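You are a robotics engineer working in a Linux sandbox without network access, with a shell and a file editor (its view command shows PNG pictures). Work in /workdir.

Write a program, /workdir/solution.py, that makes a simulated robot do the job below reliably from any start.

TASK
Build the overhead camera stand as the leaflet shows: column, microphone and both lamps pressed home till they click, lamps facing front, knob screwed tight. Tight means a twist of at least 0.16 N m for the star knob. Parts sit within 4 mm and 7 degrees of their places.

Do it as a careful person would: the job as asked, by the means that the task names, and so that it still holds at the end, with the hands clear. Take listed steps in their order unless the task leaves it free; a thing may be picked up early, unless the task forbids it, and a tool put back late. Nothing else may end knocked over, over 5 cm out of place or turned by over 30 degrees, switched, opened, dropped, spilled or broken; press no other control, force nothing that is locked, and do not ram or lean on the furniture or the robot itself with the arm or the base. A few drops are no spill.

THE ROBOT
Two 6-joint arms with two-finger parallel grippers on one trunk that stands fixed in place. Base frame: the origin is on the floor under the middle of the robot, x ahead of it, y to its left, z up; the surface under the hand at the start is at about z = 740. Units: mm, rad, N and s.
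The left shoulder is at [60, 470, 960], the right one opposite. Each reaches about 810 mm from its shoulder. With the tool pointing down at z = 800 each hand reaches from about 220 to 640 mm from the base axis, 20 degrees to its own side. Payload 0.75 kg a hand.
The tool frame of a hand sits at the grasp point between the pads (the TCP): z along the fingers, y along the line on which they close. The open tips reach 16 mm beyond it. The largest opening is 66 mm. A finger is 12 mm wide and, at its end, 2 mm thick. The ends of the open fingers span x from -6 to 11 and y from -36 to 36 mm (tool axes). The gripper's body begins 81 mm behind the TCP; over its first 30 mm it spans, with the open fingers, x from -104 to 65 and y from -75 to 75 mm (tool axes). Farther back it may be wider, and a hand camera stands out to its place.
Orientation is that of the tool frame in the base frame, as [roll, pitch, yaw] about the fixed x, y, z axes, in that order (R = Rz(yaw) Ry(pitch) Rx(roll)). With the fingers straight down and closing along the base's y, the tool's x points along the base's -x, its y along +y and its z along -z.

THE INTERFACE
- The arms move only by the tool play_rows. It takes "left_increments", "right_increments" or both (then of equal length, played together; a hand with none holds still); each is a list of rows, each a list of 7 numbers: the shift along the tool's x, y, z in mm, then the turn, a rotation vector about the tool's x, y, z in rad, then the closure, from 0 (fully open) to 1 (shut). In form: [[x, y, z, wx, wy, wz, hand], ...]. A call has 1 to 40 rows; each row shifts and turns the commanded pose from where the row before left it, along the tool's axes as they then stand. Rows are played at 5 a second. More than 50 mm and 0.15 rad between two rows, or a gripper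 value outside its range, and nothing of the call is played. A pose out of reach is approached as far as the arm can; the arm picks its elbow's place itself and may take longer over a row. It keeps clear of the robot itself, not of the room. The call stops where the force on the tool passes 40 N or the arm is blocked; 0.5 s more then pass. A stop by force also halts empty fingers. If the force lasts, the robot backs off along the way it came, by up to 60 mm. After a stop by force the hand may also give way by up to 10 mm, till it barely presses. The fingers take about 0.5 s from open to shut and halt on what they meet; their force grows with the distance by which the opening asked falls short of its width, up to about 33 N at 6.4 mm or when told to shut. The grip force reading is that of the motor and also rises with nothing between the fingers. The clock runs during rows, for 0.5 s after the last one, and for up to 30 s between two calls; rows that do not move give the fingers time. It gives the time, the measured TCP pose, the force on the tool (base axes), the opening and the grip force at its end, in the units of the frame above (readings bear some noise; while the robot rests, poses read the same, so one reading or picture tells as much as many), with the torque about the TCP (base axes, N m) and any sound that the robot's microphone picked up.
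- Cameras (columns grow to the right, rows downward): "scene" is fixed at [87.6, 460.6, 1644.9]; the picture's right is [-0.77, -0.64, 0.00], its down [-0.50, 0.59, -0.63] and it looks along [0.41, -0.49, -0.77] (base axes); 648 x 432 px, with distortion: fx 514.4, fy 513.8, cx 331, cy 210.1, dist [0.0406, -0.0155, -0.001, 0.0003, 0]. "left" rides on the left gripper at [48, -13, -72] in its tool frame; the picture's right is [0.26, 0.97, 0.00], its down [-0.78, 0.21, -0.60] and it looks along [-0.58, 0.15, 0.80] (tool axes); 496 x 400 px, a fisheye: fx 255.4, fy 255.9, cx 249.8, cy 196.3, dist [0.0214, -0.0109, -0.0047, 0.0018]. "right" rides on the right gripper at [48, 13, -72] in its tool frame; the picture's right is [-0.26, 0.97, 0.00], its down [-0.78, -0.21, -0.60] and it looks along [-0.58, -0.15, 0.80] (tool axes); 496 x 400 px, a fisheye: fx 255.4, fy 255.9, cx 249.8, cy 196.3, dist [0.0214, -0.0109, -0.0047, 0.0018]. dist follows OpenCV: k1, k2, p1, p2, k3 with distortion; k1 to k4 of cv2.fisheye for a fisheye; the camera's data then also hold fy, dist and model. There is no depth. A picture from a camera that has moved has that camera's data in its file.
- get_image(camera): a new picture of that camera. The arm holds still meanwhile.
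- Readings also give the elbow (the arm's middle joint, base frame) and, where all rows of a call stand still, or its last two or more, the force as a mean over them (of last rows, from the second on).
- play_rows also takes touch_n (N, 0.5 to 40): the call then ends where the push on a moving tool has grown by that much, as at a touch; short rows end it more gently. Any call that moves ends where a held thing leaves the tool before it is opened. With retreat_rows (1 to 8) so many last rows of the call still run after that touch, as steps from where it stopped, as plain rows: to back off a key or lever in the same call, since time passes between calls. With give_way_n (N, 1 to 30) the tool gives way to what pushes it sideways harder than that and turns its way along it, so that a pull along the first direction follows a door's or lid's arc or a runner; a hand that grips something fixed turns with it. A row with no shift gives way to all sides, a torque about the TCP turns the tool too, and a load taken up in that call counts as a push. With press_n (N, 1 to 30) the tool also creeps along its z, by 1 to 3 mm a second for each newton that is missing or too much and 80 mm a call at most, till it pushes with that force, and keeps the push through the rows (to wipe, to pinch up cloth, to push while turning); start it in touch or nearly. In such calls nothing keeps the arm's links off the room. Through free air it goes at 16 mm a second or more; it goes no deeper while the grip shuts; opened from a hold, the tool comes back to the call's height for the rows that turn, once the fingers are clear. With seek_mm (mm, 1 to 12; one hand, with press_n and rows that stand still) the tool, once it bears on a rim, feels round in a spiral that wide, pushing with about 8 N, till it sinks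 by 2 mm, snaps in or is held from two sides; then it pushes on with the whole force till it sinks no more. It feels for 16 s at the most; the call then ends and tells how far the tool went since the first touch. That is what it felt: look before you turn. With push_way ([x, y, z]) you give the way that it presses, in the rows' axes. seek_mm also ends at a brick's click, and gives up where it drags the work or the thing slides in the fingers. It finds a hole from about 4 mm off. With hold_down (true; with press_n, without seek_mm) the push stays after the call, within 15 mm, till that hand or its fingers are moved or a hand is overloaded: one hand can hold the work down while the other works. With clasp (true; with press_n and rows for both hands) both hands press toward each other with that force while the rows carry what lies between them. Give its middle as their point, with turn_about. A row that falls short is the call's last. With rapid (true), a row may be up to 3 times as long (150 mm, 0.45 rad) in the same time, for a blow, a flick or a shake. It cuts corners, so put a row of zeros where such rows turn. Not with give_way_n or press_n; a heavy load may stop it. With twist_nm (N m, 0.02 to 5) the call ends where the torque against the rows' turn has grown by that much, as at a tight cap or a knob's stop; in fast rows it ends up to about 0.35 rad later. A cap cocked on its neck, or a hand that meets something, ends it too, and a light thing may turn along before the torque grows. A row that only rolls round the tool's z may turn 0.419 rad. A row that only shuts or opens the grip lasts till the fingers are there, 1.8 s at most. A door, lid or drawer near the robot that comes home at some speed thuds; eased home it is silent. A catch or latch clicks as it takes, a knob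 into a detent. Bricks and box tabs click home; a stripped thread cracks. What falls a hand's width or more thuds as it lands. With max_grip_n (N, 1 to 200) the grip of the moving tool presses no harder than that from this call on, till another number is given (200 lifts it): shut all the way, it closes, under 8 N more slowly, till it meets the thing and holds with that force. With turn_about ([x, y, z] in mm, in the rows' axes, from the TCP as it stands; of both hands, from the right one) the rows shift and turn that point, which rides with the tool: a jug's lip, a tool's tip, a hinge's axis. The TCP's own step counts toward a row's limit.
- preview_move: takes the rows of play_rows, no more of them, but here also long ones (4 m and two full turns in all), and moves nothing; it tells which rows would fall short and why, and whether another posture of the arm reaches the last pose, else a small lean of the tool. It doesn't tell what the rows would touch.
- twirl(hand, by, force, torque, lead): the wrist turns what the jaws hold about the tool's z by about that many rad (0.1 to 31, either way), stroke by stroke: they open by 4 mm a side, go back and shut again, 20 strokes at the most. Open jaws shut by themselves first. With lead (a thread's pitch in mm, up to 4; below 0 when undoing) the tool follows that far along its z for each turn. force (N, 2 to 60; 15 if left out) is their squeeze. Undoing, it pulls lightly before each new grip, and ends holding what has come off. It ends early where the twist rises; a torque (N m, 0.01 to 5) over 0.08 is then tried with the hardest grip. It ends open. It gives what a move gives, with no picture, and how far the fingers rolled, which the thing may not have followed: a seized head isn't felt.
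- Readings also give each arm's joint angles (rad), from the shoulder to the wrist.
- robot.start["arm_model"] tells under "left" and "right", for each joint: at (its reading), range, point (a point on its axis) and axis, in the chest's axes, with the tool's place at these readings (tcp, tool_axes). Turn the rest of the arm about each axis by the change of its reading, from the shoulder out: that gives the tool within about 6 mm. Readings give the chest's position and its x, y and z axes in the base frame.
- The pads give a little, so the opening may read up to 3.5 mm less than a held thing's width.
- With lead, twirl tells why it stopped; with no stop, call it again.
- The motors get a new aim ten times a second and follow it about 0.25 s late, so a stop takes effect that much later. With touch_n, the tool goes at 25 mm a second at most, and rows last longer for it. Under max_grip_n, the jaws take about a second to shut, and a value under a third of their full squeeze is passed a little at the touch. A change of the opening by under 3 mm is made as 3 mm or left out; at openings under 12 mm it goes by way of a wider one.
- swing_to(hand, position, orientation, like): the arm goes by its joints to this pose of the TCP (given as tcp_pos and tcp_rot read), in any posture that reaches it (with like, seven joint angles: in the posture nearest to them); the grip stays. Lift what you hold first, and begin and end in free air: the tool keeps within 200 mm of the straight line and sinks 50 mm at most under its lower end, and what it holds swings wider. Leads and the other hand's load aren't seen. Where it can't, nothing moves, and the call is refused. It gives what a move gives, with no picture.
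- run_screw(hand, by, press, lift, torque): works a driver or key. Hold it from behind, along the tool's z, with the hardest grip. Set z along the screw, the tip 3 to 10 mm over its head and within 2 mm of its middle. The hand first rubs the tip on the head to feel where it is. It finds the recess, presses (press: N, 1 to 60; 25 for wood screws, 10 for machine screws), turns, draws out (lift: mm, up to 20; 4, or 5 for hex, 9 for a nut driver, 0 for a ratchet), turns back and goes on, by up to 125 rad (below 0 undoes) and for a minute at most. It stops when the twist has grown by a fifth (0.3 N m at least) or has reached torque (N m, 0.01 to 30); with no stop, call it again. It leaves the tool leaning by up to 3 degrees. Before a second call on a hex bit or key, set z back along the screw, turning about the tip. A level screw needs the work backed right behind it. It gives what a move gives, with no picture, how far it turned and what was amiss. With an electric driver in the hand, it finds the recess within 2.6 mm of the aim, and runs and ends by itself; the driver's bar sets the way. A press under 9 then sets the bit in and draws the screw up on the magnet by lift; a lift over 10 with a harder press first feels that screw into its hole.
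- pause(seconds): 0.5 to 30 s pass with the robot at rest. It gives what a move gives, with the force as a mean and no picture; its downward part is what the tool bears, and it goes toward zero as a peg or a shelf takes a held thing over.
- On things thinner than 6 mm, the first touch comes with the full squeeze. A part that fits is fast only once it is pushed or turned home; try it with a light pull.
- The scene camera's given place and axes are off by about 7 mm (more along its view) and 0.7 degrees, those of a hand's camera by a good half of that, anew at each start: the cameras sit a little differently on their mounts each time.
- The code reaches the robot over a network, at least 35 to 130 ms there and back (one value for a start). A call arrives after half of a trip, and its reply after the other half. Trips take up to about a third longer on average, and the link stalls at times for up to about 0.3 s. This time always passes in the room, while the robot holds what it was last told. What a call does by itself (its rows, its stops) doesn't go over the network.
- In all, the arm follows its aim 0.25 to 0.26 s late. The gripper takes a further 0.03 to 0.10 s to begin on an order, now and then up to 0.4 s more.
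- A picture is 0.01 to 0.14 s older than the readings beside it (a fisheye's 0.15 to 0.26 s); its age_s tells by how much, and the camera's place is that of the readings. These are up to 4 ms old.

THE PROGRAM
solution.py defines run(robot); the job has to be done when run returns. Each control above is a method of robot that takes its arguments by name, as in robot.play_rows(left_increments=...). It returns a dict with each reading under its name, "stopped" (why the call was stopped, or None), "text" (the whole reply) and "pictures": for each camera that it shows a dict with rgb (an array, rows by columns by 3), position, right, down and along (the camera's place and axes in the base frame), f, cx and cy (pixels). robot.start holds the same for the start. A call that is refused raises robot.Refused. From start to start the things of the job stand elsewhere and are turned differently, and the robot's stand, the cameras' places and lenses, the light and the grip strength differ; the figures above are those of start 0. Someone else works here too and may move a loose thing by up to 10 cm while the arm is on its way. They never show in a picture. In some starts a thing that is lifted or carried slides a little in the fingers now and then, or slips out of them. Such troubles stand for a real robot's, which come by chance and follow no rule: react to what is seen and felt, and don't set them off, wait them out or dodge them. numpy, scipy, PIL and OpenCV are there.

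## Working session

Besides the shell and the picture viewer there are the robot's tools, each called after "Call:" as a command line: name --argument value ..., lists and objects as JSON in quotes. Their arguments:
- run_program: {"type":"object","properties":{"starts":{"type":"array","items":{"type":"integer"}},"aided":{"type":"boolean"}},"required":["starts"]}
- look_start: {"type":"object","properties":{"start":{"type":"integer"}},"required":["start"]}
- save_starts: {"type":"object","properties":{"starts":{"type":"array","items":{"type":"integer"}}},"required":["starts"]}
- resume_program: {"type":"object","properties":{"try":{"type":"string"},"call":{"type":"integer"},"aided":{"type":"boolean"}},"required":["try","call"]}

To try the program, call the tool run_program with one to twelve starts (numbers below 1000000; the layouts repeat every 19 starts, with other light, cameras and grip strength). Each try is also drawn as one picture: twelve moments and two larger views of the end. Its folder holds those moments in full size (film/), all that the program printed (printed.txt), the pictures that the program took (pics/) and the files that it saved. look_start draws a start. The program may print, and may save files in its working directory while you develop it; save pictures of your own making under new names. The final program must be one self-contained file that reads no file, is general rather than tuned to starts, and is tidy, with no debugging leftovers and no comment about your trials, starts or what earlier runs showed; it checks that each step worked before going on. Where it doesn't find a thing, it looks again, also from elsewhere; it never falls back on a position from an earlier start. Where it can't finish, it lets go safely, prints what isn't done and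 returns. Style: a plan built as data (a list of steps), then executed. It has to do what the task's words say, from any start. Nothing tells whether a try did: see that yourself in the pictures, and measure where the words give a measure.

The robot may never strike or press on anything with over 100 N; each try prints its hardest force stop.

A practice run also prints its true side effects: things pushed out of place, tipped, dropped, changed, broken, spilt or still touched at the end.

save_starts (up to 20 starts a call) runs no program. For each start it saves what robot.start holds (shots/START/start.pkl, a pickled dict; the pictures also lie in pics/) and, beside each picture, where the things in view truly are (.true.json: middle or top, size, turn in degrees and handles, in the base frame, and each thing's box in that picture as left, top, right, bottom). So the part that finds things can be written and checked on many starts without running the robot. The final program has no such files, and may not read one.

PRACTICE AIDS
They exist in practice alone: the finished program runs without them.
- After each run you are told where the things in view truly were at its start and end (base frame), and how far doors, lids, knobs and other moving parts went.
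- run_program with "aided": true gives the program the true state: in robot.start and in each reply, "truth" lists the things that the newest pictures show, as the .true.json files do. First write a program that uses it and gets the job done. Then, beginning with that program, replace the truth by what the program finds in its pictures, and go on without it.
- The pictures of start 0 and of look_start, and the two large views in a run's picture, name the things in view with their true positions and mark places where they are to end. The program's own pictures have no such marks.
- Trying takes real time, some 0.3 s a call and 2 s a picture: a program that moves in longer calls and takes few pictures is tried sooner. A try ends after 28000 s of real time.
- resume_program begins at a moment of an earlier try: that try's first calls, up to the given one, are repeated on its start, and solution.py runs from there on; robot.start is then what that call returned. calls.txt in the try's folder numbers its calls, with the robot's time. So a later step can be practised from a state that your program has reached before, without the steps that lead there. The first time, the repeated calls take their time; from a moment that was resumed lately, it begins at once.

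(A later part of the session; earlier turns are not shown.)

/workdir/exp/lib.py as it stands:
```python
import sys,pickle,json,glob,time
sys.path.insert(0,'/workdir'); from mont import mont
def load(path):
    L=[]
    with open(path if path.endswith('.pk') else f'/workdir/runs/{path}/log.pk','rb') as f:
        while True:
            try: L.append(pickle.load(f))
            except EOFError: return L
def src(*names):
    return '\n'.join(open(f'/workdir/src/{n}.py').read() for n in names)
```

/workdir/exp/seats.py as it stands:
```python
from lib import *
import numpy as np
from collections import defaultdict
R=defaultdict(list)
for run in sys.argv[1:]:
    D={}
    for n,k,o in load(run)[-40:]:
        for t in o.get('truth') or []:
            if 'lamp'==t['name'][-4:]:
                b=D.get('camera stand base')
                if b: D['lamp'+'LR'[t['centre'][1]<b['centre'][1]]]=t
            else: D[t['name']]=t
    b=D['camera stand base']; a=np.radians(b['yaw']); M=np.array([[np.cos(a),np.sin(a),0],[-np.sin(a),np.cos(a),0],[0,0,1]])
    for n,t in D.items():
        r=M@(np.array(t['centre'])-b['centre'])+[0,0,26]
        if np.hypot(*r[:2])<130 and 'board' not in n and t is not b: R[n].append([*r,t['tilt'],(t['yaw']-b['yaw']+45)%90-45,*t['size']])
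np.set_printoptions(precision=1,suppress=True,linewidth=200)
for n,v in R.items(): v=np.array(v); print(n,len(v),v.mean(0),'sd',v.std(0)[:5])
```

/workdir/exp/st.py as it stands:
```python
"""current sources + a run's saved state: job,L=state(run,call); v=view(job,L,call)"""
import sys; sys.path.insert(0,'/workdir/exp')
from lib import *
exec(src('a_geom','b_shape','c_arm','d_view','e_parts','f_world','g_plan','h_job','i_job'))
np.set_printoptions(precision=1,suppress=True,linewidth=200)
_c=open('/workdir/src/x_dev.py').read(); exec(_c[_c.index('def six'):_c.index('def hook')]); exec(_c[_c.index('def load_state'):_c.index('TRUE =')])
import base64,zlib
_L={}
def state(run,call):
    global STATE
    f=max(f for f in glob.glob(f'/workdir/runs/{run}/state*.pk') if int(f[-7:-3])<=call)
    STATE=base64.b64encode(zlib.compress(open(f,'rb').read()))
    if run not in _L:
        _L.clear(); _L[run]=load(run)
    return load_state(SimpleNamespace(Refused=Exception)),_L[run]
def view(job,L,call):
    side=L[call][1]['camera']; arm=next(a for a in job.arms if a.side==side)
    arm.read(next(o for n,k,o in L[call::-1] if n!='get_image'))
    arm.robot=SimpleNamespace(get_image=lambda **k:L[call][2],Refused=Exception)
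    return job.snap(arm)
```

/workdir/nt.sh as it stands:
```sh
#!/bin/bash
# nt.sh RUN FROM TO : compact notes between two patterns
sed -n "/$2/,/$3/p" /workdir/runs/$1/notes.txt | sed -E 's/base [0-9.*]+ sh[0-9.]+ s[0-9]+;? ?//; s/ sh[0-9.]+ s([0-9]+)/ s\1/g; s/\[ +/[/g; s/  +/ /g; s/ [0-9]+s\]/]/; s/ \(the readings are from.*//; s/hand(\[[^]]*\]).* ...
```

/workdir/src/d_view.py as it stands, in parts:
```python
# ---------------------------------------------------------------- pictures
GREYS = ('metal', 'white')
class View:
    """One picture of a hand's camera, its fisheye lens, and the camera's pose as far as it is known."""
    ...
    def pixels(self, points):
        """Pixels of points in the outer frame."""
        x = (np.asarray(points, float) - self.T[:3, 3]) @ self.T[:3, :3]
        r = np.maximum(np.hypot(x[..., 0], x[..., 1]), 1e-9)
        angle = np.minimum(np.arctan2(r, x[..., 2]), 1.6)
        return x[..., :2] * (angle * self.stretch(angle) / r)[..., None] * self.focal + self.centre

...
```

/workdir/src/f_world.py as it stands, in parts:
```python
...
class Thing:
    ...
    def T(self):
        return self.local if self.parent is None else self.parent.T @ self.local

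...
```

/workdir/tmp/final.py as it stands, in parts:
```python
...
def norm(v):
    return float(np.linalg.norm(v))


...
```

Call:
run_program --starts '[67,68,69,70,71,72,73,74,75,76,77,78]' --aided true

```text
start 67: the program ran to its end; ended at 969 s after 474 calls; force stops 0; side effects: none; picture: runs/029_start67/film.png
truly, at the start (base frame, mm): camera stand base middle [548.0, -13.0, 766.0], turned -107.0 degrees; battery pack middle [620.0, -436.0, 777.0], turned 171.0 degrees; short spacer middle [647.0, 209.0, 769.0], turned -92.0 degrees; lamp bar middle [570.0, 282.0, 779.0], turned -92.0 degrees; long spacer middle [650.0, 279.0, 778.0], turned -92.0 degrees; camera boom middle [509.0, -189.0, 781.0], turned -90.0 degrees; counterweight middle [343.0, -376.0, 757.0], turned 88.0 degrees; small camera middle [427.0, -329.0, 766.0], turned -90.0 degrees; square column middle [653.0, 349.0, 824.0], turned -92.0 degrees; little lamp middle [492.0, 331.0, 776.0], turned -92.0 degrees; little lamp middle [488.0, 241.0, 776.0], turned -92.0 degrees; star knob middle [498.0, -269.0, 771.0], turned -90.0 degrees; microphone middle [515.0, -333.0, 768.0], turned 163.0 degrees; boom parts board middle [503.0, -269.0, 753.0], turned -90.0 degrees; column parts board middle [565.0, 283.0, 753.0], turned -92.0 degrees
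truly, at the end (base frame, mm): camera stand base middle [372.0, 42.0, 766.0], turned -90.0 degrees; battery pack middle [327.0, -5.0, 795.0], turned -91.0 degrees; lamp bar middle [392.0, 42.0, 827.0], turned -91.0 degrees; long spacer middle [392.0, 41.0, 860.0], turned 178.0 degrees; camera boom middle [363.0, 42.0, 895.0], turned -92.0 degrees; counterweight middle [452.0, 39.0, 904.0], turned -99.0 degrees; small camera middle [280.0, 45.0, 893.0], turned -91.0 degrees; little lamp middle [394.0, 120.0, 844.0], turned -91.0 degrees; little lamp middle [390.0, -36.0, 844.0], turned -91.0 degrees; star knob middle [392.0, 42.0, 920.0], turned -86.0 degrees; microphone middle [337.0, 43.0, 915.0], turned -59.0 degrees; boom parts board middle [502.0, -270.0, 753.0], turned -90.0 degrees; column parts board middle [565.0, 283.0, 753.0], turned -92.0 degrees
All is done.

start 68: the program ran to its end; ended at 981 s after 472 calls; force stops 0; side effects: none; picture: runs/029_start68/film.png
truly, at the start (base frame, mm): camera stand base middle [478.0, 73.0, 766.0], turned -102.0 degrees; battery pack middle [414.0, -337.0, 777.0], turned 6.0 degrees; short spacer middle [543.0, 314.0, 769.0], turned -82.0 degrees; lamp bar middle [454.0, 372.0, 779.0], turned -82.0 degrees; long spacer middle [533.0, 383.0, 778.0], turned -82.0 degrees; camera boom middle [421.0, -90.0, 781.0], turned -90.0 degrees; counterweight middle [342.0, -313.0, 760.0], turned 123.0 degrees; small camera middle [340.0, -230.0, 766.0], turned -90.0 degrees; square column middle [523.0, 452.0, 824.0], turned -82.0 degrees; little lamp middle [369.0, 405.0, 776.0], turned -82.0 degrees; little lamp middle [381.0, 316.0, 776.0], turned -82.0 degrees; star knob middle [410.0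, -170.0, 771.0], turned -90.0 degrees; microphone middle [420.0, -245.0, 781.0], turned -90.0 degrees; boom parts board middle [415.0, -170.0, 753.0], turned -90.0 degrees; column parts board middle [449.0, 371.0, 753.0], turned -82.0 degrees; leaflet middle [677.0, -263.0, 873.0], turned -95.0 degrees
truly, at the end (base frame, mm): camera stand base middle [312.0, 73.0, 766.0], turned -95.0 degrees; battery pack middle [264.0, 28.0, 795.0], turned 86.0 degrees; lamp bar middle [332.0, 72.0, 827.0], turned -95.0 degrees; long spacer middle [332.0, 71.0, 860.0], turned 175.0 degrees; camera boom middle [303.0, 74.0, 895.0], turned -95.0 degrees; counterweight middle [391.0, 65.0, 904.0], turned -68.0 degrees; small camera middle [221.0, 81.0, 893.0], turned -95.0 degrees; little lamp middle [338.0, 149.0, 844.0], turned -95.0 degrees; little lamp middle [326.0, -6.0, 844.0], turned -94.0 degrees; star knob middle [332.0, 71.0, 920.0], turned -105.0 degrees; microphone middle [277.0, 76.0, 914.0], turned -62.0 degrees; column parts board middle [449.0, 371.0, 753.0], turned -82.0 degrees; blue drape middle [615.0, 663.0, 758.0], its own corners [[581.0, 676.0, 741.0], [516.0, 603.0, 759.0], [674.0, 651.0, 741.0], [635.0, 747.0, 741.0]], 28% lying open; boom parts board middle [415.0, -170.0, 753.0], turned -90.0 degrees
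All is done.

start 69: the program ran to its end; ended at 1001 s after 505 calls; force stops 0; side effects: none; picture: runs/029_start69/film.png
truly, at the start (base frame, mm): camera stand base middle [478.0, 91.0, 766.0], turned -81.0 degrees; battery pack middle [500.0, -240.0, 781.0], turned -90.0 degrees; short spacer middle [515.0, 297.0, 769.0], turned -85.0 degrees; lamp bar middle [430.0, 360.0, 779.0], turned -85.0 degrees; long spacer middle [509.0, 367.0, 778.0], turned -85.0 degrees; camera boom middle [421.0, -90.0, 781.0], turned -90.0 degrees; counterweight middle [459.0, -339.0, 752.0], turned -123.0 degrees; small camera middle [340.0, -230.0, 766.0], turned -90.0 degrees; square column middle [503.0, 437.0, 824.0], turned -85.0 degrees; little lamp middle [346.0, 398.0, 776.0], turned -85.0 degrees; little lamp middle [354.0, 308.0, 776.0], turned -85.0 degrees; star knob middle [410.0, -170.0, 771.0], turned -90.0 degrees; microphone middle [436.0, -248.0, 768.0], turned -84.0 degrees; boom parts board middle [415.0, -170.0, 753.0], turned -90.0 degrees; leaflet middle [692.0, -209.0, 873.0], turned -90.0 degrees; column parts board middle [425.0, 360.0, 753.0], turned -85.0 degrees
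truly, at the end (base frame, mm): camera stand base middle [297.0, 70.0, 766.0], turned -90.0 degrees; battery pack middle [252.0, 22.0, 795.0], turned -89.0 degrees; lamp bar middle [317.0, 70.0, 827.0], turned -91.0 degrees; long spacer middle [317.0, 70.0, 860.0], turned 179.0 degrees; camera boom middle [288.0, 70.0, 895.0], turned -91.0 degrees; counterweight middle [377.0, 69.0, 904.0], turned -106.0 degrees; small camera middle [205.0, 71.0, 893.0], turned -91.0 degrees; little lamp middle [318.0, 148.0, 844.0], turned -92.0 degrees; little lamp middle [315.0, -8.0, 844.0], turned -91.0 degrees; star knob middle [317.0, 70.0, 920.0], turned -86.0 degrees; microphone middle [262.0, 71.0, 914.0], turned -110.0 degrees; column parts board middle [424.0, 360.0, 753.0], turned -85.0 degrees; blue drape middle [615.0, 663.0, 758.0], its own corners [[581.0, 676.0, 741.0], [516.0, 603.0, 759.0], [674.0, 651.0, 741.0], [635.0, 747.0, 741.0]], 28% lying open; boom parts board middle [414.0, -170.0, 753.0], turned -90.0 degrees
Trouble: boom the boom slipped out
Trouble: boom the boom slipped out
All is done.

start 70: the program ran to its end; ended at 920 s after 457 calls; force stops 0; side effects: none; picture: runs/029_start70/film.png
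truly, at the start (base frame, mm): camera stand base middle [467.0, 69.0, 766.0], turned -83.0 degrees; battery pack middle [453.0, -338.0, 777.0], turned -122.0 degrees; short spacer middle [525.0, 289.0, 769.0], turned -98.0 degrees; lamp bar middle [455.0, 369.0, 779.0], turned -98.0 degrees; long spacer middle [535.0, 358.0, 778.0], turned -98.0 degrees; camera boom middle [421.0, -90.0, 781.0], turned -90.0 degrees; counterweight middle [350.0, -327.0, 752.0], turned -150.0 degrees; small camera middle [340.0, -230.0, 766.0], turned -90.0 degrees; square column middle [544.0, 427.0, 824.0], turned -98.0 degrees; little lamp middle [382.0, 424.0, 776.0], turned -98.0 degrees; little lamp middle [370.0, 335.0, 776.0], turned -98.0 degrees; star knob middle [410.0, -170.0, 771.0], turned -90.0 degrees; microphone middle [438.0, -214.0, 768.0], turned -4.0 degrees; column parts board middle [450.0, 369.0, 753.0], turned -98.0 degrees; boom parts board middle [415.0, -170.0, 753.0], turned -90.0 degrees
truly, at the end (base frame, mm): camera stand base middle [296.0, 59.0, 766.0], turned -90.0 degrees; battery pack middle [250.0, 12.0, 795.0], turned -90.0 degrees; short spacer middle [316.0, 59.0, 803.0], turned 180.0 degrees; lamp bar middle [316.0, 59.0, 827.0], turned -90.0 degrees; long spacer middle [315.0, 59.0, 860.0], turned 179.0 degrees; camera boom middle [287.0, 59.0, 895.0], turned -91.0 degrees; counterweight middle [375.0, 58.0, 904.0], turned -158.0 degrees; small camera middle [204.0, 60.0, 893.0], turned -91.0 degrees; little lamp middle [316.0, 137.0, 844.0], turned -91.0 degrees; little lamp middle [315.0, -19.0, 844.0], turned -90.0 degrees; star knob middle [316.0, 59.0, 920.0], turned -70.0 degrees; microphone middle [261.0, 60.0, 914.0], turned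 -117.0 degrees; column parts board middle [450.0, 369.0, 753.0], turned -98.0 degrees; blue drape middle [615.0, 663.0, 758.0], its own corners [[581.0, 676.0, 741.0], [516.0, 603.0, 759.0], [674.0, 651.0, 741.0], [635.0, 747.0, 741.0]], 28% lying open; boom parts board middle [414.0, -170.0, 753.0], turned -90.0 degrees
All is done.

start 71: the program ran to its end; ended at 1047 s after 512 calls; force stops 0; side effects: none; picture: runs/029_start71/film.png
truly, at the start (base frame, mm): camera stand base middle [550.0, -35.0, 766.0], turned -95.0 degrees; battery pack middle [615.0, -437.0, 777.0], turned -51.0 degrees; short spacer middle [642.0, 189.0, 769.0], turned -92.0 degrees; lamp bar middle [563.0, 261.0, 779.0], turned -92.0 degrees; long spacer middle [643.0, 259.0, 778.0], turned -92.0 degrees; camera boom middle [521.0, -190.0, 781.0], turned -90.0 degrees; counterweight middle [603.0, -282.0, 770.0], turned -104.0 degrees; small camera middle [440.0, -330.0, 766.0], turned -90.0 degrees; square column middle [645.0, 329.0, 824.0], turned -92.0 degrees; little lamp middle [485.0, 308.0, 776.0], turned -92.0 degrees; little lamp middle [482.0, 218.0, 776.0], turned -92.0 degrees; star knob middle [510.0, -270.0, 771.0], turned -90.0 degrees; microphone middle [524.0, -333.0, 768.0], turned 178.0 degrees; boom parts board middle [515.0, -270.0, 753.0], turned -90.0 degrees; leaflet middle [767.0, -304.0, 873.0], turned -90.0 degrees
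truly, at the end (base frame, mm): camera stand base middle [385.0, 41.0, 766.0], turned -90.0 degrees; battery pack middle [339.0, -7.0, 795.0], turned 91.0 degrees; short spacer middle [404.0, 41.0, 803.0], turned -90.0 degrees; lamp bar middle [405.0, 41.0, 827.0], turned -90.0 degrees; long spacer middle [405.0, 41.0, 860.0], turned 180.0 degrees; camera boom middle [375.0, 42.0, 895.0], turned -91.0 degrees; counterweight middle [464.0, 40.0, 904.0], turned -79.0 degrees; small camera middle [292.0, 43.0, 893.0], turned -91.0 degrees; little lamp middle [405.0, 119.0, 844.0], turned -90.0 degrees; little lamp middle [404.0, -37.0, 844.0], turned -90.0 degrees; star knob middle [405.0, 41.0, 920.0], turned -68.0 degrees; microphone middle [349.0, 42.0, 914.0], turned -67.0 degrees; boom parts board middle [514.0, -270.0, 753.0], turned -90.0 degrees; column parts board middle [558.0, 261.0, 753.0], turned -92.0 degrees
All is done.

start 72: the program ran to its end; ended at 1030 s after 490 calls; force stops 0; side effects: none; picture: runs/029_start72/film.png
truly, at the start (base frame, mm): camera stand base middle [528.0, -15.0, 766.0], turned -97.0 degrees; battery pack middle [550.0, -340.0, 781.0], turned -90.0 degrees; short spacer middle [586.0, 185.0, 769.0], turned -86.0 degrees; lamp bar middle [501.0, 250.0, 779.0], turned -86.0 degrees; long spacer middle [581.0, 255.0, 778.0], turned -86.0 degrees; camera boom middle [471.0, -190.0, 781.0], turned -90.0 degrees; counterweight middle [445.0, -439.0, 752.0], turned -15.0 degrees; small camera middle [390.0, -330.0, 766.0], turned -90.0 degrees; square column middle [577.0, 325.0, 824.0], turned -86.0 degrees; little lamp middle [418.0, 290.0, 776.0], turned -86.0 degrees; little lamp middle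 [424.0, 200.0, 776.0], turned -86.0 degrees; star knob middle [460.0, -270.0, 771.0], turned -90.0 degrees; microphone middle [470.0, -345.0, 781.0], turned -90.0 degrees; boom parts board middle [465.0, -270.0, 753.0], turned -90.0 degrees; column parts board middle [496.0, 250.0, 753.0], turned -86.0 degrees
truly, at the end (base frame, mm): camera stand base middle [348.0, -39.0, 766.0], turned -92.0 degrees; battery pack middle [301.0, -85.0, 795.0], turned -91.0 degrees; short spacer middle [368.0, -39.0, 803.0], turned 178.0 degrees; lamp bar middle [368.0, -39.0, 827.0], turned -92.0 degrees; long spacer middle [368.0, -39.0, 860.0], turned 178.0 degrees; camera boom middle [338.0, -38.0, 895.0], turned -92.0 degrees; counterweight middle [427.0, -41.0, 905.0], turned 4.0 degrees; small camera middle [255.0, -36.0, 892.0], turned -91.0 degrees; square column middle [368.0, -40.0, 838.0], turned 178.0 degrees; little lamp middle [370.0, 39.0, 844.0], turned -92.0 degrees; little lamp middle [365.0, -117.0, 844.0], turned -92.0 degrees; star knob middle [368.0, -40.0, 920.0], turned -71.0 degrees; microphone middle [312.0, -38.0, 914.0], turned -46.0 degrees; boom parts board middle [464.0, -270.0, 753.0], turned -90.0 degrees; column parts board middle [496.0, 249.0, 753.0], turned -86.0 degrees; blue drape middle [664.0, 564.0, 758.0], its own corners [[631.0, 577.0, 741.0], [566.0, 503.0, 759.0], [724.0, 552.0, 741.0], [684.0, 647.0, 741.0]], 28% lying open
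All is done.

start 73: the program ran to its end; ended at 1024 s after 478 calls; force stops 0; side effects: none; picture: runs/029_start73/film.png
truly, at the start (base frame, mm): camera stand base middle [493.0, -111.0, 766.0], turned -97.0 degrees; battery pack middle [307.0, -413.0, 777.0], turned -40.0 degrees; short spacer middle [576.0, 102.0, 769.0], turned -91.0 degrees; lamp bar middle [497.0, 173.0, 779.0], turned -91.0 degrees; long spacer middle [577.0, 172.0, 778.0], turned -91.0 degrees; camera boom middle [471.0, -290.0, 781.0], turned -90.0 degrees; counterweight middle [518.0, -377.0, 770.0], turned -122.0 degrees; small camera middle [390.0, -430.0, 766.0], turned -90.0 degrees; square column middle [578.0, 242.0, 824.0], turned -91.0 degrees; little lamp middle [418.0, 219.0, 776.0], turned -91.0 degrees; little lamp middle [417.0, 129.0, 776.0], turned -91.0 degrees; star knob middle [460.0, -370.0, 771.0], turned -90.0 degrees; microphone middle [462.0, -436.0, 768.0], turned 149.0 degrees; boom parts board middle [465.0, -370.0, 753.0], turned -90.0 degrees; column parts board middle [492.0, 173.0, 753.0], turned -91.0 degrees
truly, at the end (base frame, mm): camera stand base middle [340.0, -64.0, 766.0], turned -87.0 degrees; battery pack middle [297.0, -115.0, 795.0], turned 94.0 degrees; short spacer middle [360.0, -63.0, 803.0], turned -177.0 degrees; lamp bar middle [360.0, -63.0, 827.0], turned -87.0 degrees; long spacer middle [360.0, -63.0, 860.0], turned -177.0 degrees; camera boom middle [331.0, -65.0, 895.0], turned -87.0 degrees; counterweight middle [420.0, -60.0, 904.0], turned -93.0 degrees; small camera middle [249.0, -68.0, 893.0], turned -87.0 degrees; square column middle [360.0, -63.0, 838.0], turned -177.0 degrees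; little lamp middle [356.0, 15.0, 844.0], turned -87.0 degrees; little lamp middle [364.0, -141.0, 844.0], turned -87.0 degrees; star knob middle [360.0, -63.0, 920.0], turned -46.0 degrees; microphone middle [305.0, -66.0, 914.0], turned 171.0 degrees; boom parts board middle [465.0, -370.0, 753.0], turned -90.0 degrees; blue drape middle [665.0, 463.0, 758.0], its own corners [[631.0, 476.0, 741.0], [566.0, 403.0, 759.0], [724.0, 451.0, 741.0], [685.0, 547.0, 741.0]], 28% lying open
All is done.

start 74: the program ran to its end; ended at 931 s after 474 calls; force stops 0; side effects: none; picture: runs/029_start74/film.png
truly, at the start (base frame, mm): camera stand base middle [449.0, 20.0, 766.0], turned -81.0 degrees; battery pack middle [500.0, -290.0, 781.0], turned -90.0 degrees; short spacer middle [517.0, 247.0, 769.0], turned -85.0 degrees; lamp bar middle [431.0, 310.0, 779.0], turned -85.0 degrees; long spacer middle [511.0, 317.0, 778.0], turned -85.0 degrees; camera boom middle [421.0, -140.0, 781.0], turned -90.0 degrees; counterweight middle [500.0, -220.0, 770.0], turned -90.0 degrees; small camera middle [340.0, -280.0, 766.0], turned -90.0 degrees; square column middle [504.0, 387.0, 824.0], turned -85.0 degrees; little lamp middle [347.0, 347.0, 776.0], turned -85.0 degrees; little lamp middle [356.0, 258.0, 776.0], turned -85.0 degrees; star knob middle [429.0, -230.0, 771.0], turned 171.0 degrees; microphone middle [401.0, -285.0, 768.0], turned -27.0 degrees; column parts board middle [426.0, 309.0, 753.0], turned -85.0 degrees; boom parts board middle [415.0, -220.0, 753.0], turned -90.0 degrees
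truly, at the end (base frame, mm): camera stand base middle [329.0, 23.0, 766.0], turned -81.0 degrees; battery pack middle [292.0, -31.0, 795.0], turned -81.0 degrees; lamp bar middle [348.0, 27.0, 827.0], turned -82.0 degrees; long spacer middle [349.0, 26.0, 860.0], turned -172.0 degrees; camera boom middle [320.0, 22.0, 895.0], turned -82.0 degrees; counterweight middle [407.0, 35.0, 904.0], turned -64.0 degrees; small camera middle [238.0, 11.0, 893.0], turned -82.0 degrees; little lamp middle [337.0, 104.0, 844.0], turned -82.0 degrees; little lamp middle [360.0, -50.0, 844.0], turned -81.0 degrees; star knob middle [348.0, 27.0, 920.0], turned -176.0 degrees; microphone middle [294.0, 18.0, 914.0], turned -93.0 degrees; column parts board middle [426.0, 309.0, 753.0], turned -85.0 degrees; boom parts board middle [415.0, -220.0, 753.0], turned -90.0 degrees; blue drape middle [615.0, 613.0, 758.0], its own corners [[581.0, 626.0, 741.0], [516.0, 553.0, 759.0], [674.0, 601.0, 741.0], [635.0, 697.0, 741.0]], 28% lying open
Trouble: counterweight the counterweight slipped out
All is done.

start 75: the program ran to its end; ended at 1028 s after 493 calls; force stops 0; side effects: none; picture: runs/029_start75/film.png
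truly, at the start (base frame, mm): camera stand base middle [524.0, 15.0, 766.0], turned -94.0 degrees; battery pack middle [394.0, -402.0, 751.0], turned -178.0 degrees; short spacer middle [625.0, 398.0, 751.0], turned 123.0 degrees; lamp bar middle [470.0, 280.0, 779.0], turned -90.0 degrees; long spacer middle [550.0, 280.0, 778.0], turned -90.0 degrees; camera boom middle [471.0, -140.0, 781.0], turned -90.0 degrees; counterweight middle [521.0, -308.0, 770.0], turned 122.0 degrees; small camera middle [390.0, -280.0, 766.0], turned -90.0 degrees; square column middle [550.0, 350.0, 824.0], turned -90.0 degrees; little lamp middle [390.0, 325.0, 776.0], turned -90.0 degrees; little lamp middle [390.0, 235.0, 776.0], turned -90.0 degrees; star knob middle [460.0, -220.0, 771.0], turned -90.0 degrees; microphone middle [470.0, -295.0, 781.0], turned -90.0 degrees; column parts board middle [465.0, 280.0, 753.0], turned -90.0 degrees; boom parts board middle [465.0, -220.0, 753.0], turned -90.0 degrees
truly, at the end (base frame, mm): camera stand base middle [352.0, 44.0, 766.0], turned -93.0 degrees; battery pack middle [304.0, -2.0, 795.0], turned -94.0 degrees; short spacer middle [372.0, 43.0, 803.0], turned 85.0 degrees; lamp bar middle [372.0, 43.0, 827.0], turned -95.0 degrees; long spacer middle [372.0, 43.0, 860.0], turned -95.0 degrees; camera boom middle [343.0, 46.0, 895.0], turned -96.0 degrees; counterweight middle [431.0, 37.0, 904.0], turned 107.0 degrees; small camera middle [261.0, 54.0, 893.0], turned -95.0 degrees; little lamp middle [378.0, 121.0, 844.0], turned -94.0 degrees; little lamp middle [366.0, -34.0, 844.0], turned -94.0 degrees; star knob middle [372.0, 43.0, 920.0], turned -74.0 degrees; microphone middle [317.0, 49.0, 915.0], turned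 -50.0 degrees; column parts board middle [465.0, 280.0, 753.0], turned -90.0 degrees; boom parts board middle [465.0, -220.0, 753.0], turned -90.0 degrees
All is done.

start 76: the program ran to its end; ended at 978 s after 484 calls; force stops 0; side effects: none; picture: runs/029_start76/film.png
truly, at the start (base frame, mm): camera stand base middle [531.0, -23.0, 766.0], turned -69.0 degrees; battery pack middle [289.0, -289.0, 777.0], turned 160.0 degrees; short spacer middle [587.0, 181.0, 769.0], turned -86.0 degrees; lamp bar middle [502.0, 245.0, 779.0], turned -86.0 degrees; long spacer middle [582.0, 250.0, 778.0], turned -86.0 degrees; camera boom middle [471.0, -190.0, 781.0], turned -90.0 degrees; counterweight middle [569.0, -343.0, 770.0], turned 90.0 degrees; small camera middle [390.0, -330.0, 766.0], turned -90.0 degrees; square column middle [577.0, 320.0, 824.0], turned -86.0 degrees; little lamp middle [419.0, 284.0, 776.0], turned -86.0 degrees; little lamp middle [426.0, 194.0, 776.0], turned -86.0 degrees; star knob middle [460.0, -270.0, 771.0], turned -90.0 degrees; microphone middle [470.0, -345.0, 781.0], turned -90.0 degrees; column parts board middle [497.0, 244.0, 753.0], turned -86.0 degrees; boom parts board middle [465.0, -270.0, 753.0], turned -90.0 degrees
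truly, at the end (base frame, mm): camera stand base middle [338.0, -39.0, 766.0], turned -90.0 degrees; battery pack middle [293.0, -88.0, 795.0], turned -89.0 degrees; short spacer middle [358.0, -39.0, 803.0], turned -180.0 degrees; lamp bar middle [358.0, -39.0, 827.0], turned -90.0 degrees; long spacer middle [358.0, -39.0, 860.0], turned -180.0 degrees; camera boom middle [329.0, -39.0, 895.0], turned -90.0 degrees; counterweight middle [417.0, -39.0, 904.0], turned 108.0 degrees; small camera middle [246.0, -39.0, 893.0], turned -89.0 degrees; square column middle [358.0, -39.0, 838.0], turned -180.0 degrees; little lamp middle [357.0, 39.0, 844.0], turned -89.0 degrees; little lamp middle [358.0, -117.0, 844.0], turned -89.0 degrees; star knob middle [358.0, -39.0, 920.0], turned -69.0 degrees; microphone middle [303.0, -39.0, 914.0], turned -45.0 degrees; boom parts board middle [464.0, -270.0, 753.0], turned -90.0 degrees; column parts board middle [497.0, 244.0, 753.0], turned -86.0 degrees; blue drape middle [665.0, 563.0, 758.0], its own corners [[631.0, 576.0, 741.0], [566.0, 503.0, 759.0], [724.0, 551.0, 741.0], [685.0, 647.0, 741.0]], 28% lying open
All is done.

start 77: the program ran to its end; ended at 986 s after 491 calls; force stops 0; side effects: none; picture: runs/029_start77/film.png
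truly, at the start (base frame, mm): camera stand base middle [544.0, -27.0, 766.0], turned -80.0 degrees; battery pack middle [610.0, -341.0, 781.0], turned -91.0 degrees; short spacer middle [639.0, 212.0, 769.0], turned -84.0 degrees; lamp bar middle [552.0, 274.0, 779.0], turned -84.0 degrees; long spacer middle [632.0, 282.0, 778.0], turned -84.0 degrees; camera boom middle [533.0, -190.0, 781.0], turned -91.0 degrees; counterweight middle [359.0, -348.0, 752.0], turned -3.0 degrees; small camera middle [450.0, -328.0, 766.0], turned -91.0 degrees; square column middle [625.0, 351.0, 824.0], turned -84.0 degrees; little lamp middle [468.0, 310.0, 776.0], turned -84.0 degrees; little lamp middle [477.0, 221.0, 776.0], turned -84.0 degrees; star knob middle [521.0, -270.0, 771.0], turned -91.0 degrees; microphone middle [530.0, -345.0, 781.0], turned -91.0 degrees; boom parts board middle [526.0, -270.0, 753.0], turned -91.0 degrees
truly, at the end (base frame, mm): camera stand base middle [397.0, -50.0, 766.0], turned -91.0 degrees; battery pack middle [352.0, -97.0, 795.0], turned -91.0 degrees; short spacer middle [417.0, -50.0, 803.0], turned 180.0 degrees; lamp bar middle [417.0, -50.0, 827.0], turned -91.0 degrees; long spacer middle [417.0, -51.0, 860.0], turned 179.0 degrees; camera boom middle [388.0, -50.0, 895.0], turned -91.0 degrees; counterweight middle [477.0, -51.0, 904.0], turned 44.0 degrees; small camera middle [306.0, -48.0, 893.0], turned -90.0 degrees; square column middle [417.0, -50.0, 838.0], turned 179.0 degrees; little lamp middle [418.0, 28.0, 844.0], turned -91.0 degrees; little lamp middle [416.0, -128.0, 844.0], turned -91.0 degrees; star knob middle [417.0, -50.0, 920.0], turned -40.0 degrees; microphone middle [362.0, -49.0, 914.0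], turned -47.0 degrees; boom parts board middle [526.0, -270.0, 753.0], turned -91.0 degrees; column parts board middle [547.0, 273.0, 753.0], turned -84.0 degrees
All is done.

start 78: the program ran to its end; ended at 1031 s after 498 calls; force stops 0; side effects: none; picture: runs/029_start78/film.png
truly, at the start (base frame, mm): camera stand base middle [441.0, -59.0, 766.0], turned -91.0 degrees; battery pack middle [380.0, -487.0, 777.0], turned 172.0 degrees; short spacer middle [549.0, 130.0, 769.0], turned -80.0 degrees; lamp bar middle [458.0, 185.0, 779.0], turned -80.0 degrees; long spacer middle [537.0, 199.0, 778.0], turned -80.0 degrees; camera boom middle [421.0, -240.0, 781.0], turned -90.0 degrees; counterweight middle [520.0, -481.0, 752.0], turned -69.0 degrees; small camera middle [340.0, -380.0, 766.0], turned -90.0 degrees; square column middle [525.0, 268.0, 824.0], turned -80.0 degrees; little lamp middle [371.0, 216.0, 776.0], turned -80.0 degrees; little lamp middle [387.0, 127.0, 776.0], turned -80.0 degrees; star knob middle [410.0, -320.0, 771.0], turned -90.0 degrees; microphone middle [420.0, -395.0, 781.0], turned -90.0 degrees; boom parts board middle [415.0, -320.0, 753.0], turned -90.0 degrees; column parts board middle [453.0, 184.0, 753.0], turned -80.0 degrees; leaflet middle [735.0, -357.0, 873.0], turned -78.0 degrees
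truly, at the end (base frame, mm): camera stand base middle [353.0, -60.0, 766.0], turned -89.0 degrees; battery pack middle [309.0, -109.0, 795.0], turned -89.0 degrees; short spacer middle [373.0, -60.0, 803.0], turned -89.0 degrees; lamp bar middle [373.0, -60.0, 827.0], turned -89.0 degrees; long spacer middle [373.0, -60.0, 860.0], turned -89.0 degrees; camera boom middle [344.0, -61.0, 895.0], turned -89.0 degrees; counterweight middle [432.0, -59.0, 905.0], turned -22.0 degrees; small camera middle [260.0, -63.0, 892.0], turned -89.0 degrees; square column middle [373.0, -60.0, 838.0], turned -89.0 degrees; little lamp middle [372.0, 18.0, 844.0], turned -89.0 degrees; little lamp middle [374.0, -138.0, 844.0], turned -89.0 degrees; star knob middle [373.0, -60.0, 920.0], turned -55.0 degrees; microphone middle [317.0, -61.0, 914.0], turned -46.0 degrees; boom parts board middle [414.0, -320.0, 753.0], turned -90.0 degrees; column parts board middle [452.0, 184.0, 753.0], turned -80.0 degrees
All is done.
```

```bash
cd /workdir/exp; python3 summ.py 029 2>&1 | cut -c1-260; grep -c pop ../runs/029_*/notes.txt; python3 seats.py $(cd ../runs; ls -d 029_start*) | cut -c1-220 | tail -30
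```

```text
start67 fit counterweight@388(51s err2.5)
start68 fit long spacer@237(48s conf0.47)
start69 fit boom@251(20s stop1 left1 TROUBLE:the boom slipped out ); fit boom@260(50s search1 stop1 left1 TROUBLE:the boom slipped out ); fit boom@282(73s search1)
start70 fit microphone@396(50s conf0.44)
start71 site base@22(145s took5 stop2); fit battery@94(61s err2.3); fit knob@325(44s conf0.41); fit microphone@448(54s conf0.49)
start72 fit right lamp@210(141s took2)
start73 fit battery@53(60s stir3); fit right lamp@200(140s took2)
start74 fit long spacer@223(47s conf0.49); fit counterweight@374(23s stop1 left1 TROUBLE:the counterweight slipped out ); fit counterweight@384(63s search1); fit microphone@416(41s conf0.35)
start75 fit battery@67(110s took2)
start76 fit right lamp@197(135s took2); fit microphone@430(38s conf0.47)
start77 fit column@89(54s stir2 err2.5); fit right lamp@212(120s took2)
start78 fit battery@38(64s took2); fit column@79(79s took2); fit right lamp@217(136s took2)
../runs/029_start67/notes.txt:0
../runs/029_start68/notes.txt:0
../runs/029_start69/notes.txt:0
../runs/029_start70/notes.txt:0
../runs/029_start71/notes.txt:0
../runs/029_start72/notes.txt:0
../runs/029_start73/notes.txt:0
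../runs/029_start74/notes.txt:0
../runs/029_start75/notes.txt:0
../runs/029_start76/notes.txt:0
../runs/029_start77/notes.txt:0
../runs/029_start78/notes.txt:0
battery pack 12 [ 48.  -45.1  55.    0.    0.3  44.   22.   75. ] sd [0.7 0.6 0.  0.  0.7]
short spacer 12 [-0.2 19.9 63.   0.  -0.5 30.  30.  22. ] sd [0.4 0.3 0.  0.  1. ]
lamp bar 12 [ -0.2  20.   87.    0.   -0.4 194.   36.   26. ] sd [0.4 0.2 0.  0.  0.6]
long spacer 12 [  0.1  19.9 120.    0.   -0.6  30.   30.   40. ] sd [0.4 0.3 0.  0.  0.8]
camera boom 12 [ -0.2  -9.2 155.    0.2  -0.8  70.  218.   30. ] sd [0.6 0.4 0.  0.4 0.9]
counterweight 12 [  0.8  79.4 164.2  15.2   1.8  36.   36.   24. ] sd [ 1.1  0.5  0.4 49.7 21. ]
small camera 12 [ -1.2 -92.  152.8   0.2  -0.3  60.   42.   39. ] sd [1.7 0.7 0.4 0.4 0.9]
square column 12 [ -0.   20.   98.    0.   -0.2  20.   20.  160. ] sd [0.3 0.2 0.  0.  0.6]
lampL 12 [-78.1  20.3 104.    0.   -0.4  36.   28.   36. ] sd [0.3 0.9 0.  0.  0.8]
lampR 12 [ 77.8  19.3 104.    0.   -0.1  36.   28.   36. ] sd [0.4 0.9 0.  0.  0.6]
star knob 12 [ -0.  20. 180.   0.  11.  36.  36.  27.] sd [ 0.3  0.2  0.   0.  20.8]
microphone 12 [ -0.6 -35.3 174.2   0.2   4.8  21.   21.   46. ] sd [ 0.9  0.4  0.4  0.4 33.3]
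```

```bash
cd /workdir; ./nt.sh 029_start69 'fit boom' 'fit knob' 190 | head -60;  ./nt.sh 029_start74 'fit counterweight' 'fit microphone' 190 | head -30
```

```text
[251] == do_fit boom cpu 48
[254] look r stand 0.75; boom 0.84*0.83 s2
[257] look r boom 0.83*0.82 s1
[259] took boom right cost 1.3 w31 c[0 0 22] open47 lean 16/16 read w30.2 [447.9 -92.7 766. ] t0.2 y-90.6
[260] < play_rows stopped in row 7 (right hand): the held thing left the tool; the commanded pose is now the measured one
[260] TROUBLE the boom slipped out 
[260] == recover cpu 49
[260] == do_fit boom cpu 49
[260] SEARCH boom
[264] look r stand 0.69
[267] look l stand 0.81
[267] choose boom 0.7 [448.1 -93.8 766. ] t0.3 y-90.0
[269] look l stand 0.93
[272] look r stand 0.82
[272] choose boom 0.7 [448.2 -93.8 766. ] t0.3 y-90.0
[274] look r stand 0.78; boom 0.86*0.84 s2
[277] look r boom 0.85*0.82 s0
[279] took boom right cost 1.3 w31 c[0 0 22] open47 lean 16/16 read w30.2 [448. -93.8 766.1] t0.1 y-90.0
[280] do_fit short [1.9 0.2 4.5] F [-0.8 -0.5 -3.9]
[281] look r boom 0.87*0.74 s0 h[3.8 -0.1 7.7]
[282] < play_rows stopped in row 8 (right hand): the held thing left the tool; the commanded pose is now the measured one
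[282] TROUBLE the boom slipped out 
[282] == recover cpu 53
[282] == do_fit boom cpu 53
[282] SEARCH boom
[286] look r stand 0.70
[289] look l stand 0.83
[289] choose boom 0.69 [451.3 -97.7 766.1] t0.3 y-88.4
[291] look l stand 0.85
[294] look r stand 0.80
[294] choose boom 0.69 [451.4 -97.8 766.1] t0.4 y-88.4
[296] look r boom 0.85*0.84 s2
[299] look r boom 0.84*0.82 s1
[301] took boom right cost 1.3 w31 c[0 0 22] open47 lean 16/16 read w30.2 [451.4 -97.6 766.1] t0.2 y-88.4
[302] do_fit short [0.7 -0.2 4.3] F [0.2 0.1 -4.2] miss [163.1 137.3 -86.3]
[303] look r boom 0.87*0.74 s1 h[2.8 -0.1 8.2]
[305] look r stand 0.89; boom 0.86*0.88 s1 miss[0.4 -1.1 50.1] t0.1 y0.1 ERR[-1. -0.3 -0.6] tt0/0 h[2.9 -0.1 8.2]; column 0.91*0.31 s1
[307] look r stand 0.91; boom 0.86*0.86 s0 miss[-0.5 -0.9 28. ] t0.3 y0.5 ERR[0.2 0. -0.6] tt0/0 h[2.9 -0.1 8.1]; column NONE
[308] work_in short [-1. -1.2 -6.7] F [1.3 0.8 14.9] miss [-1.7 1.1 22.7]
[309] stir short [1.1 1.2 13.3] F [1.4 4. 0.6] miss [0.1 -0.4 9.4]
[310] sink short [-0.2 0. -2.5] F [3.7 7.9 1. ] miss [0. -0.2 0.5]
[312] look r stand 0.90; boom 0.83*0.90 s1 miss[-0.1 -0.3 0.3] t0.1 y0.1 ERR[-0.6 0.6 -0.5] tt1/0 h[2.9 -0.1 8.1]; column NONE
[317] look r stand 0.83; column NONE
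[317] choose boom 0.8 at[0.2 0.3 0.6] t2.0 y-0.4
[317] == do_fit knob cpu 59
[374] == do_fit counterweight cpu 62
[378] look r counterweight 0.91*0.96 s0
[381] look r counterweight 0.94*0.95 s0
[383] took counterweight right cost 1.8 w35.8 c[0 0 16] open51.8 lean 24/25 read w35.4 [498.4 -223.1 757.7] t0.2 y-90.4
[384] < play_rows stopped in row 5 (right hand): the held thing left the tool; the commanded pose is now the measured one
[384] TROUBLE the counterweight slipped out 
[384] == recover cpu 65
[384] == do_fit counterweight cpu 65
[384] SEARCH counterweight
[388] look r stand 0.77
[390] look r stand 0.63
[390] choose counterweight 0.8 [499.8 -223.1 758.2] t0.2 y-88.9
[392] look r 
[394] look r 
[394] choose counterweight 0.85 [499.7 -222.7 757.9] t0.1 y-90.7
[396] look r counterweight 0.89*0.98 s1
[399] look r counterweight 0.93*0.96 s0
[401] took counterweight right cost 1.8 w35.8 c[0 0 16] open51.8 lean 24/25 read w35.4 [499.8 -222.9 757.8] t0.2 y-91.3
[402] do_fit short [0.8 0.9 3.7] F [-0.5 -0.1 -4.4]
[403] look r counterweight 0.91*0.98 s0 h[2.8 0.1 8.4]
[405] look r stand 0.95; counterweight 0.96*0.94 s0 miss[-0.2 -2. 29.3] t0.6 y-0.2 ERR[0.6 0.5 0.9] tt1/1 h[2.8 0.1 8.5]; boom 0.93*0.92 s0
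[407] look r stand 0.96; counterweight 0.97*0.95 s0 miss[0.2 -0.6 20.7] t0.1 y0.0 ERR[0.9 1. 1.3] tt1/1 h[2.8 0.1 8.5]; boom NONE
[408] work_in short [0.2 0.7 2. ] F [1.3 2.1 0.3] miss [0.6 -0.4 8. ]
[409] sink short [-0.3 0.2 -0.9] F [1.1 1.9 0.9] miss [0.7 -0.1 -1.1]
[411] look r stand 0.91; counterweight 0.96*0.96 s0 miss[0.8 0.1 -1.4] t0.3 y-0.2 ERR[0.5 1.3 1.2] tt1/0 h[2.8 0. 8.5]; boom NONE
[416] look r stand 0.92; boom NONE
[416] choose counterweight 0.87 at[0.5 0.1 -1.8] t0.5 y-0.0
[416] == do_fit microphone cpu 73
```

```bash
cd /workdir/exp; cat > flips.py <<'E'
from lib import *
import sys,os
for d in sorted(sum([glob.glob(f'/workdir/runs/{r}_start*') for r in sys.argv[1:]],[])):
    L=load(os.path.basename(d)); first={}; last={}
    for n,k,o in L:
        for x in o.get('truth') or []:
            first.setdefault(x['name'],x); last[x['name']]=x
    out=[f"{n}:{first[n]['tilt']:.0f}->{last[n]['tilt']:.0f}" for n in ('battery pack','short spacer','long spacer','counterweight') if n in first and (first[n]['tilt']>10 or last[n]['tilt']>10)]
    if out: print(os.path.basename(d),int(d.split('start')[1])%19,*out)
print(first['counterweight'])
E
python3 flips.py 016 017 019 029; ls ../pics ../tmp | head -50 | tr '\n' ' '
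```

```text
016_start29 10 counterweight:90->180
016_start30 11 counterweight:38->0
016_start42 4 counterweight:41->0
017_start45 7 counterweight:90->1
017_start46 8 counterweight:90->0
017_start47 9 counterweight:41->41
017_start48 10 counterweight:90->180
017_start49 11 counterweight:38->1
019_start56 18 battery pack:90->0
019_start61 4 counterweight:41->1
019_start64 7 counterweight:90->0
019_start65 8 counterweight:90->0
019_start66 9 counterweight:41->0
029_start67 10 counterweight:90->180
029_start68 11 counterweight:38->0
029_start75 18 battery pack:90->0
{'name': 'counterweight', 'centre': [520.0, -481.0, 752.0], 'size': [36.0, 36.0, 24.0], 'yaw': -69.0, 'tilt': 0, 'foot_top_z': [740.0, 764.0]}
../pics:  ../tmp: __pycache__ a.png b.png c.png cmd_010_start11.pk cmd_010_start15.pk cmd_010_start17.pk cmd_010_start9.pk cmds.pk d1.txt d2.txt f1.txt f2.txt f_12_cam0.jpg f_12_cam1.jpg f_12_col0.jpg f_12_col1.jpg f_30_cam0.jpg f_30_cam1.jpg f_30_col0.jpg f_30_col1.jpg f_34_boo0.jpg f_34_boo1.jpg f_34_cam0.jpg f_34_cam1.jpg f_3_boo0.jpg f_3_boo1.jpg f_3_cam0.jpg f_3_cam1.jpg f_3_col0.jpg f_3_col1.jpg f_3_lef0.jpg f_3_lef1.jpg f_6_cam0.jpg f_6_cam1.jpg f_6_col0.jpg f_6_col1.jpg final.py h1.txt h2.txt held knob.pk lamp_017_start43.pk lamp_017_start49.pk looks_014_start0.pk looks_014_start17.pk looks_014_start2.pk 
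```

```bash
cd /workdir/exp; cat > cw.py <<'E'
from st import *
tiles=[]
for run in sys.argv[1:]:
    L=load(run); got=[]
    for i,(n,k,o) in enumerate(L):
        if n!='get_image': continue
        x=[x for x in o.get('truth') or [] if x['name']=='counterweight']
        if not x: continue
        v=View(o['pictures'][k['camera']]); c=np.array(x[0]['centre']); d=norm(c-v.T[:3,3]); uv=v.pixels(c)
        if d<150 and 60<uv[0]<436 and 60<uv[1]<340: got.append((i,d,x[0]['tilt'],v,uv))
    for i,d,t,v,uv in got[:2]+got[-4:]:
        r=int(255*36/d); im=cv2.getRectSubPix(v.rgb,(2*r,2*r),tuple(map(float,uv))); im=cv2.resize(im,(260,260),interpolation=cv2.INTER_CUBIC)[...,::-1].copy()
        cv2.putText(im,f'{run[-2:]} {i} t{t:.0f}',(4,16),0,0.55,(0,0,255),2); tiles.append(im)
while len(tiles)%6: tiles.append(tiles[0]*0)
cv2.imwrite('../tmp/m.png',np.vstack([np.hstack(tiles[i:i+6]) for i in range(0,len(tiles),6)]))
E
python3 cw.py 029_start67 017_start48 019_start64 029_start72
```

```text
(no output)
```

View /workdir/tmp/m.png

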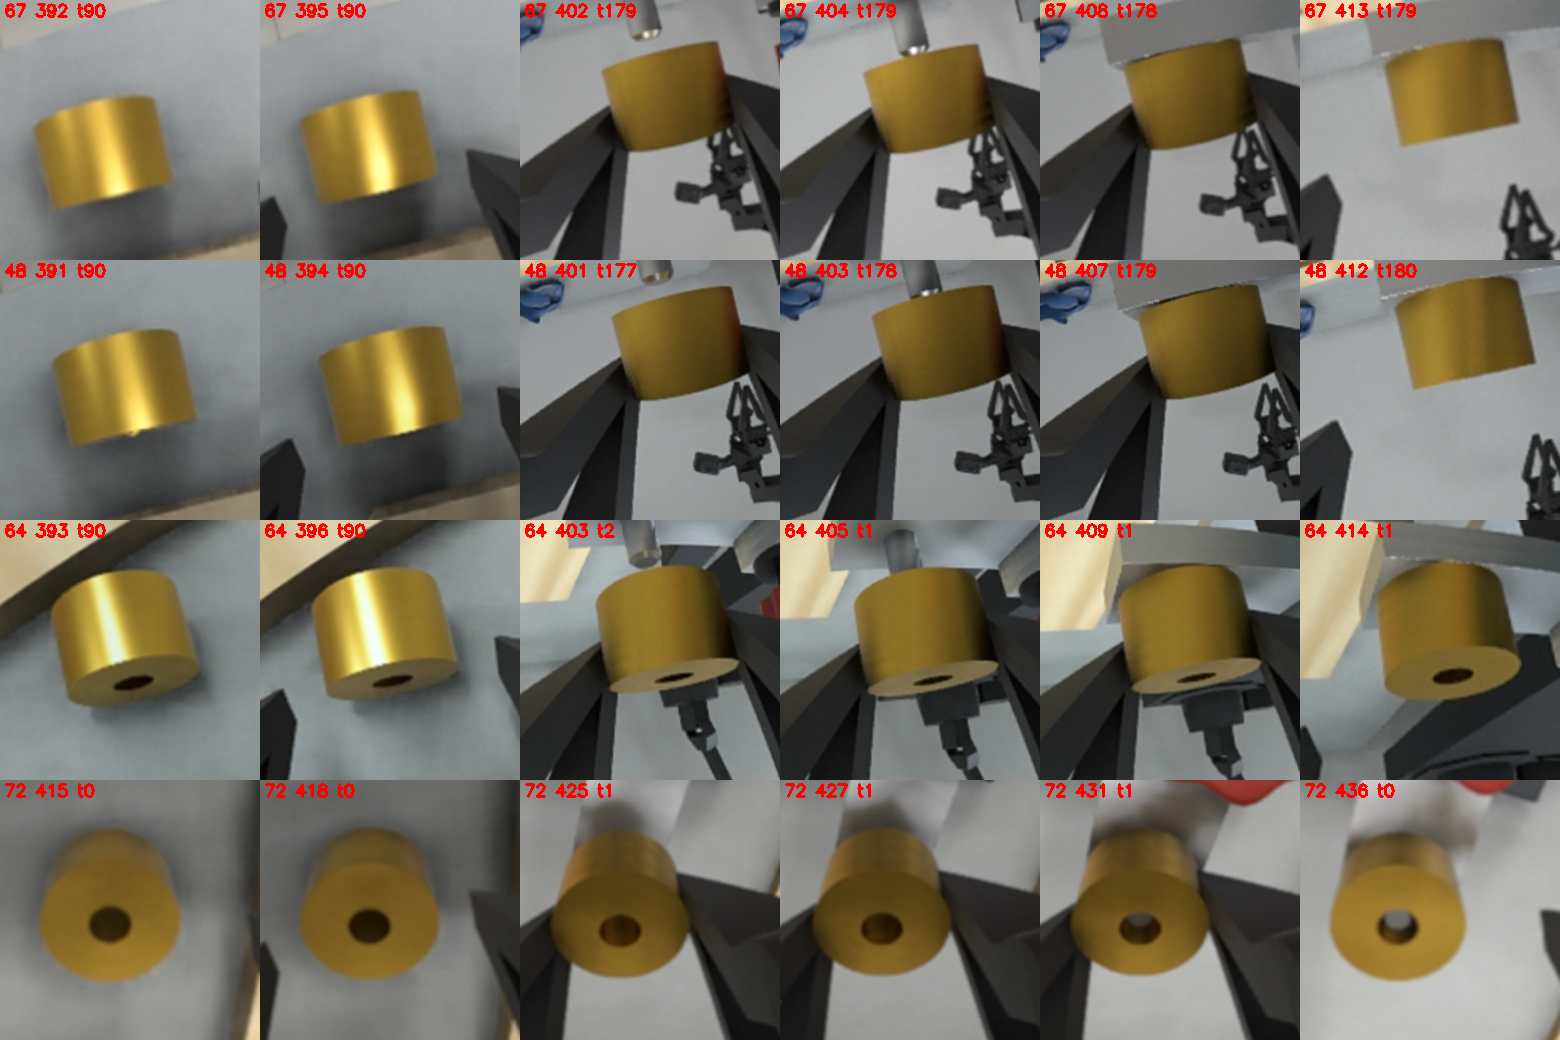

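```bash
cd /workdir/exp; cat > cw.py <<'E'
from st import *
tiles=[]
for run in sys.argv[1:]:
    L=load(run); got=[]
    for i,(n,k,o) in enumerate(L):
        if n!='get_image': continue
        x=[x for x in o.get('truth') or [] if x['name']=='counterweight']
        if not x or x[0]['centre'][2]<890: continue
        v=View(o['pictures'][k['camera']]); c=np.array(x[0]['centre']); d=norm(c-v.T[:3,3]); uv=v.pixels(c)
        el=(v.T[2,3]-c[2]-12)/d
        if d<300 and 30<uv[0]<466 and 30<uv[1]<370: got.append((el/d,i,d,x[0]['tilt'],v,uv))
    for _,i,d,t,v,uv in sorted(got,key=lambda g:-g[0])[:6]:
        r=int(255*36/d); im=cv2.getRectSubPix(v.rgb,(2*r,2*r),tuple(map(float,uv))); im=cv2.resize(im,(260,260),interpolation=cv2.INTER_CUBIC)[...,::-1].copy()
        cv2.putText(im,f'{run[-2:]} {i} t{t:.0f}',(4,16),0,0.55,(0,0,255),2); tiles.append(im)
while len(tiles)%6: tiles.append(tiles[0]*0)
cv2.imwrite('../tmp/m.png',np.vstack([np.hstack(tiles[i:i+6]) for i in range(0,len(tiles),6)]))
E
python3 cw.py 029_start67 017_start48 016_start29 019_start64
```

```text
(no output)
```

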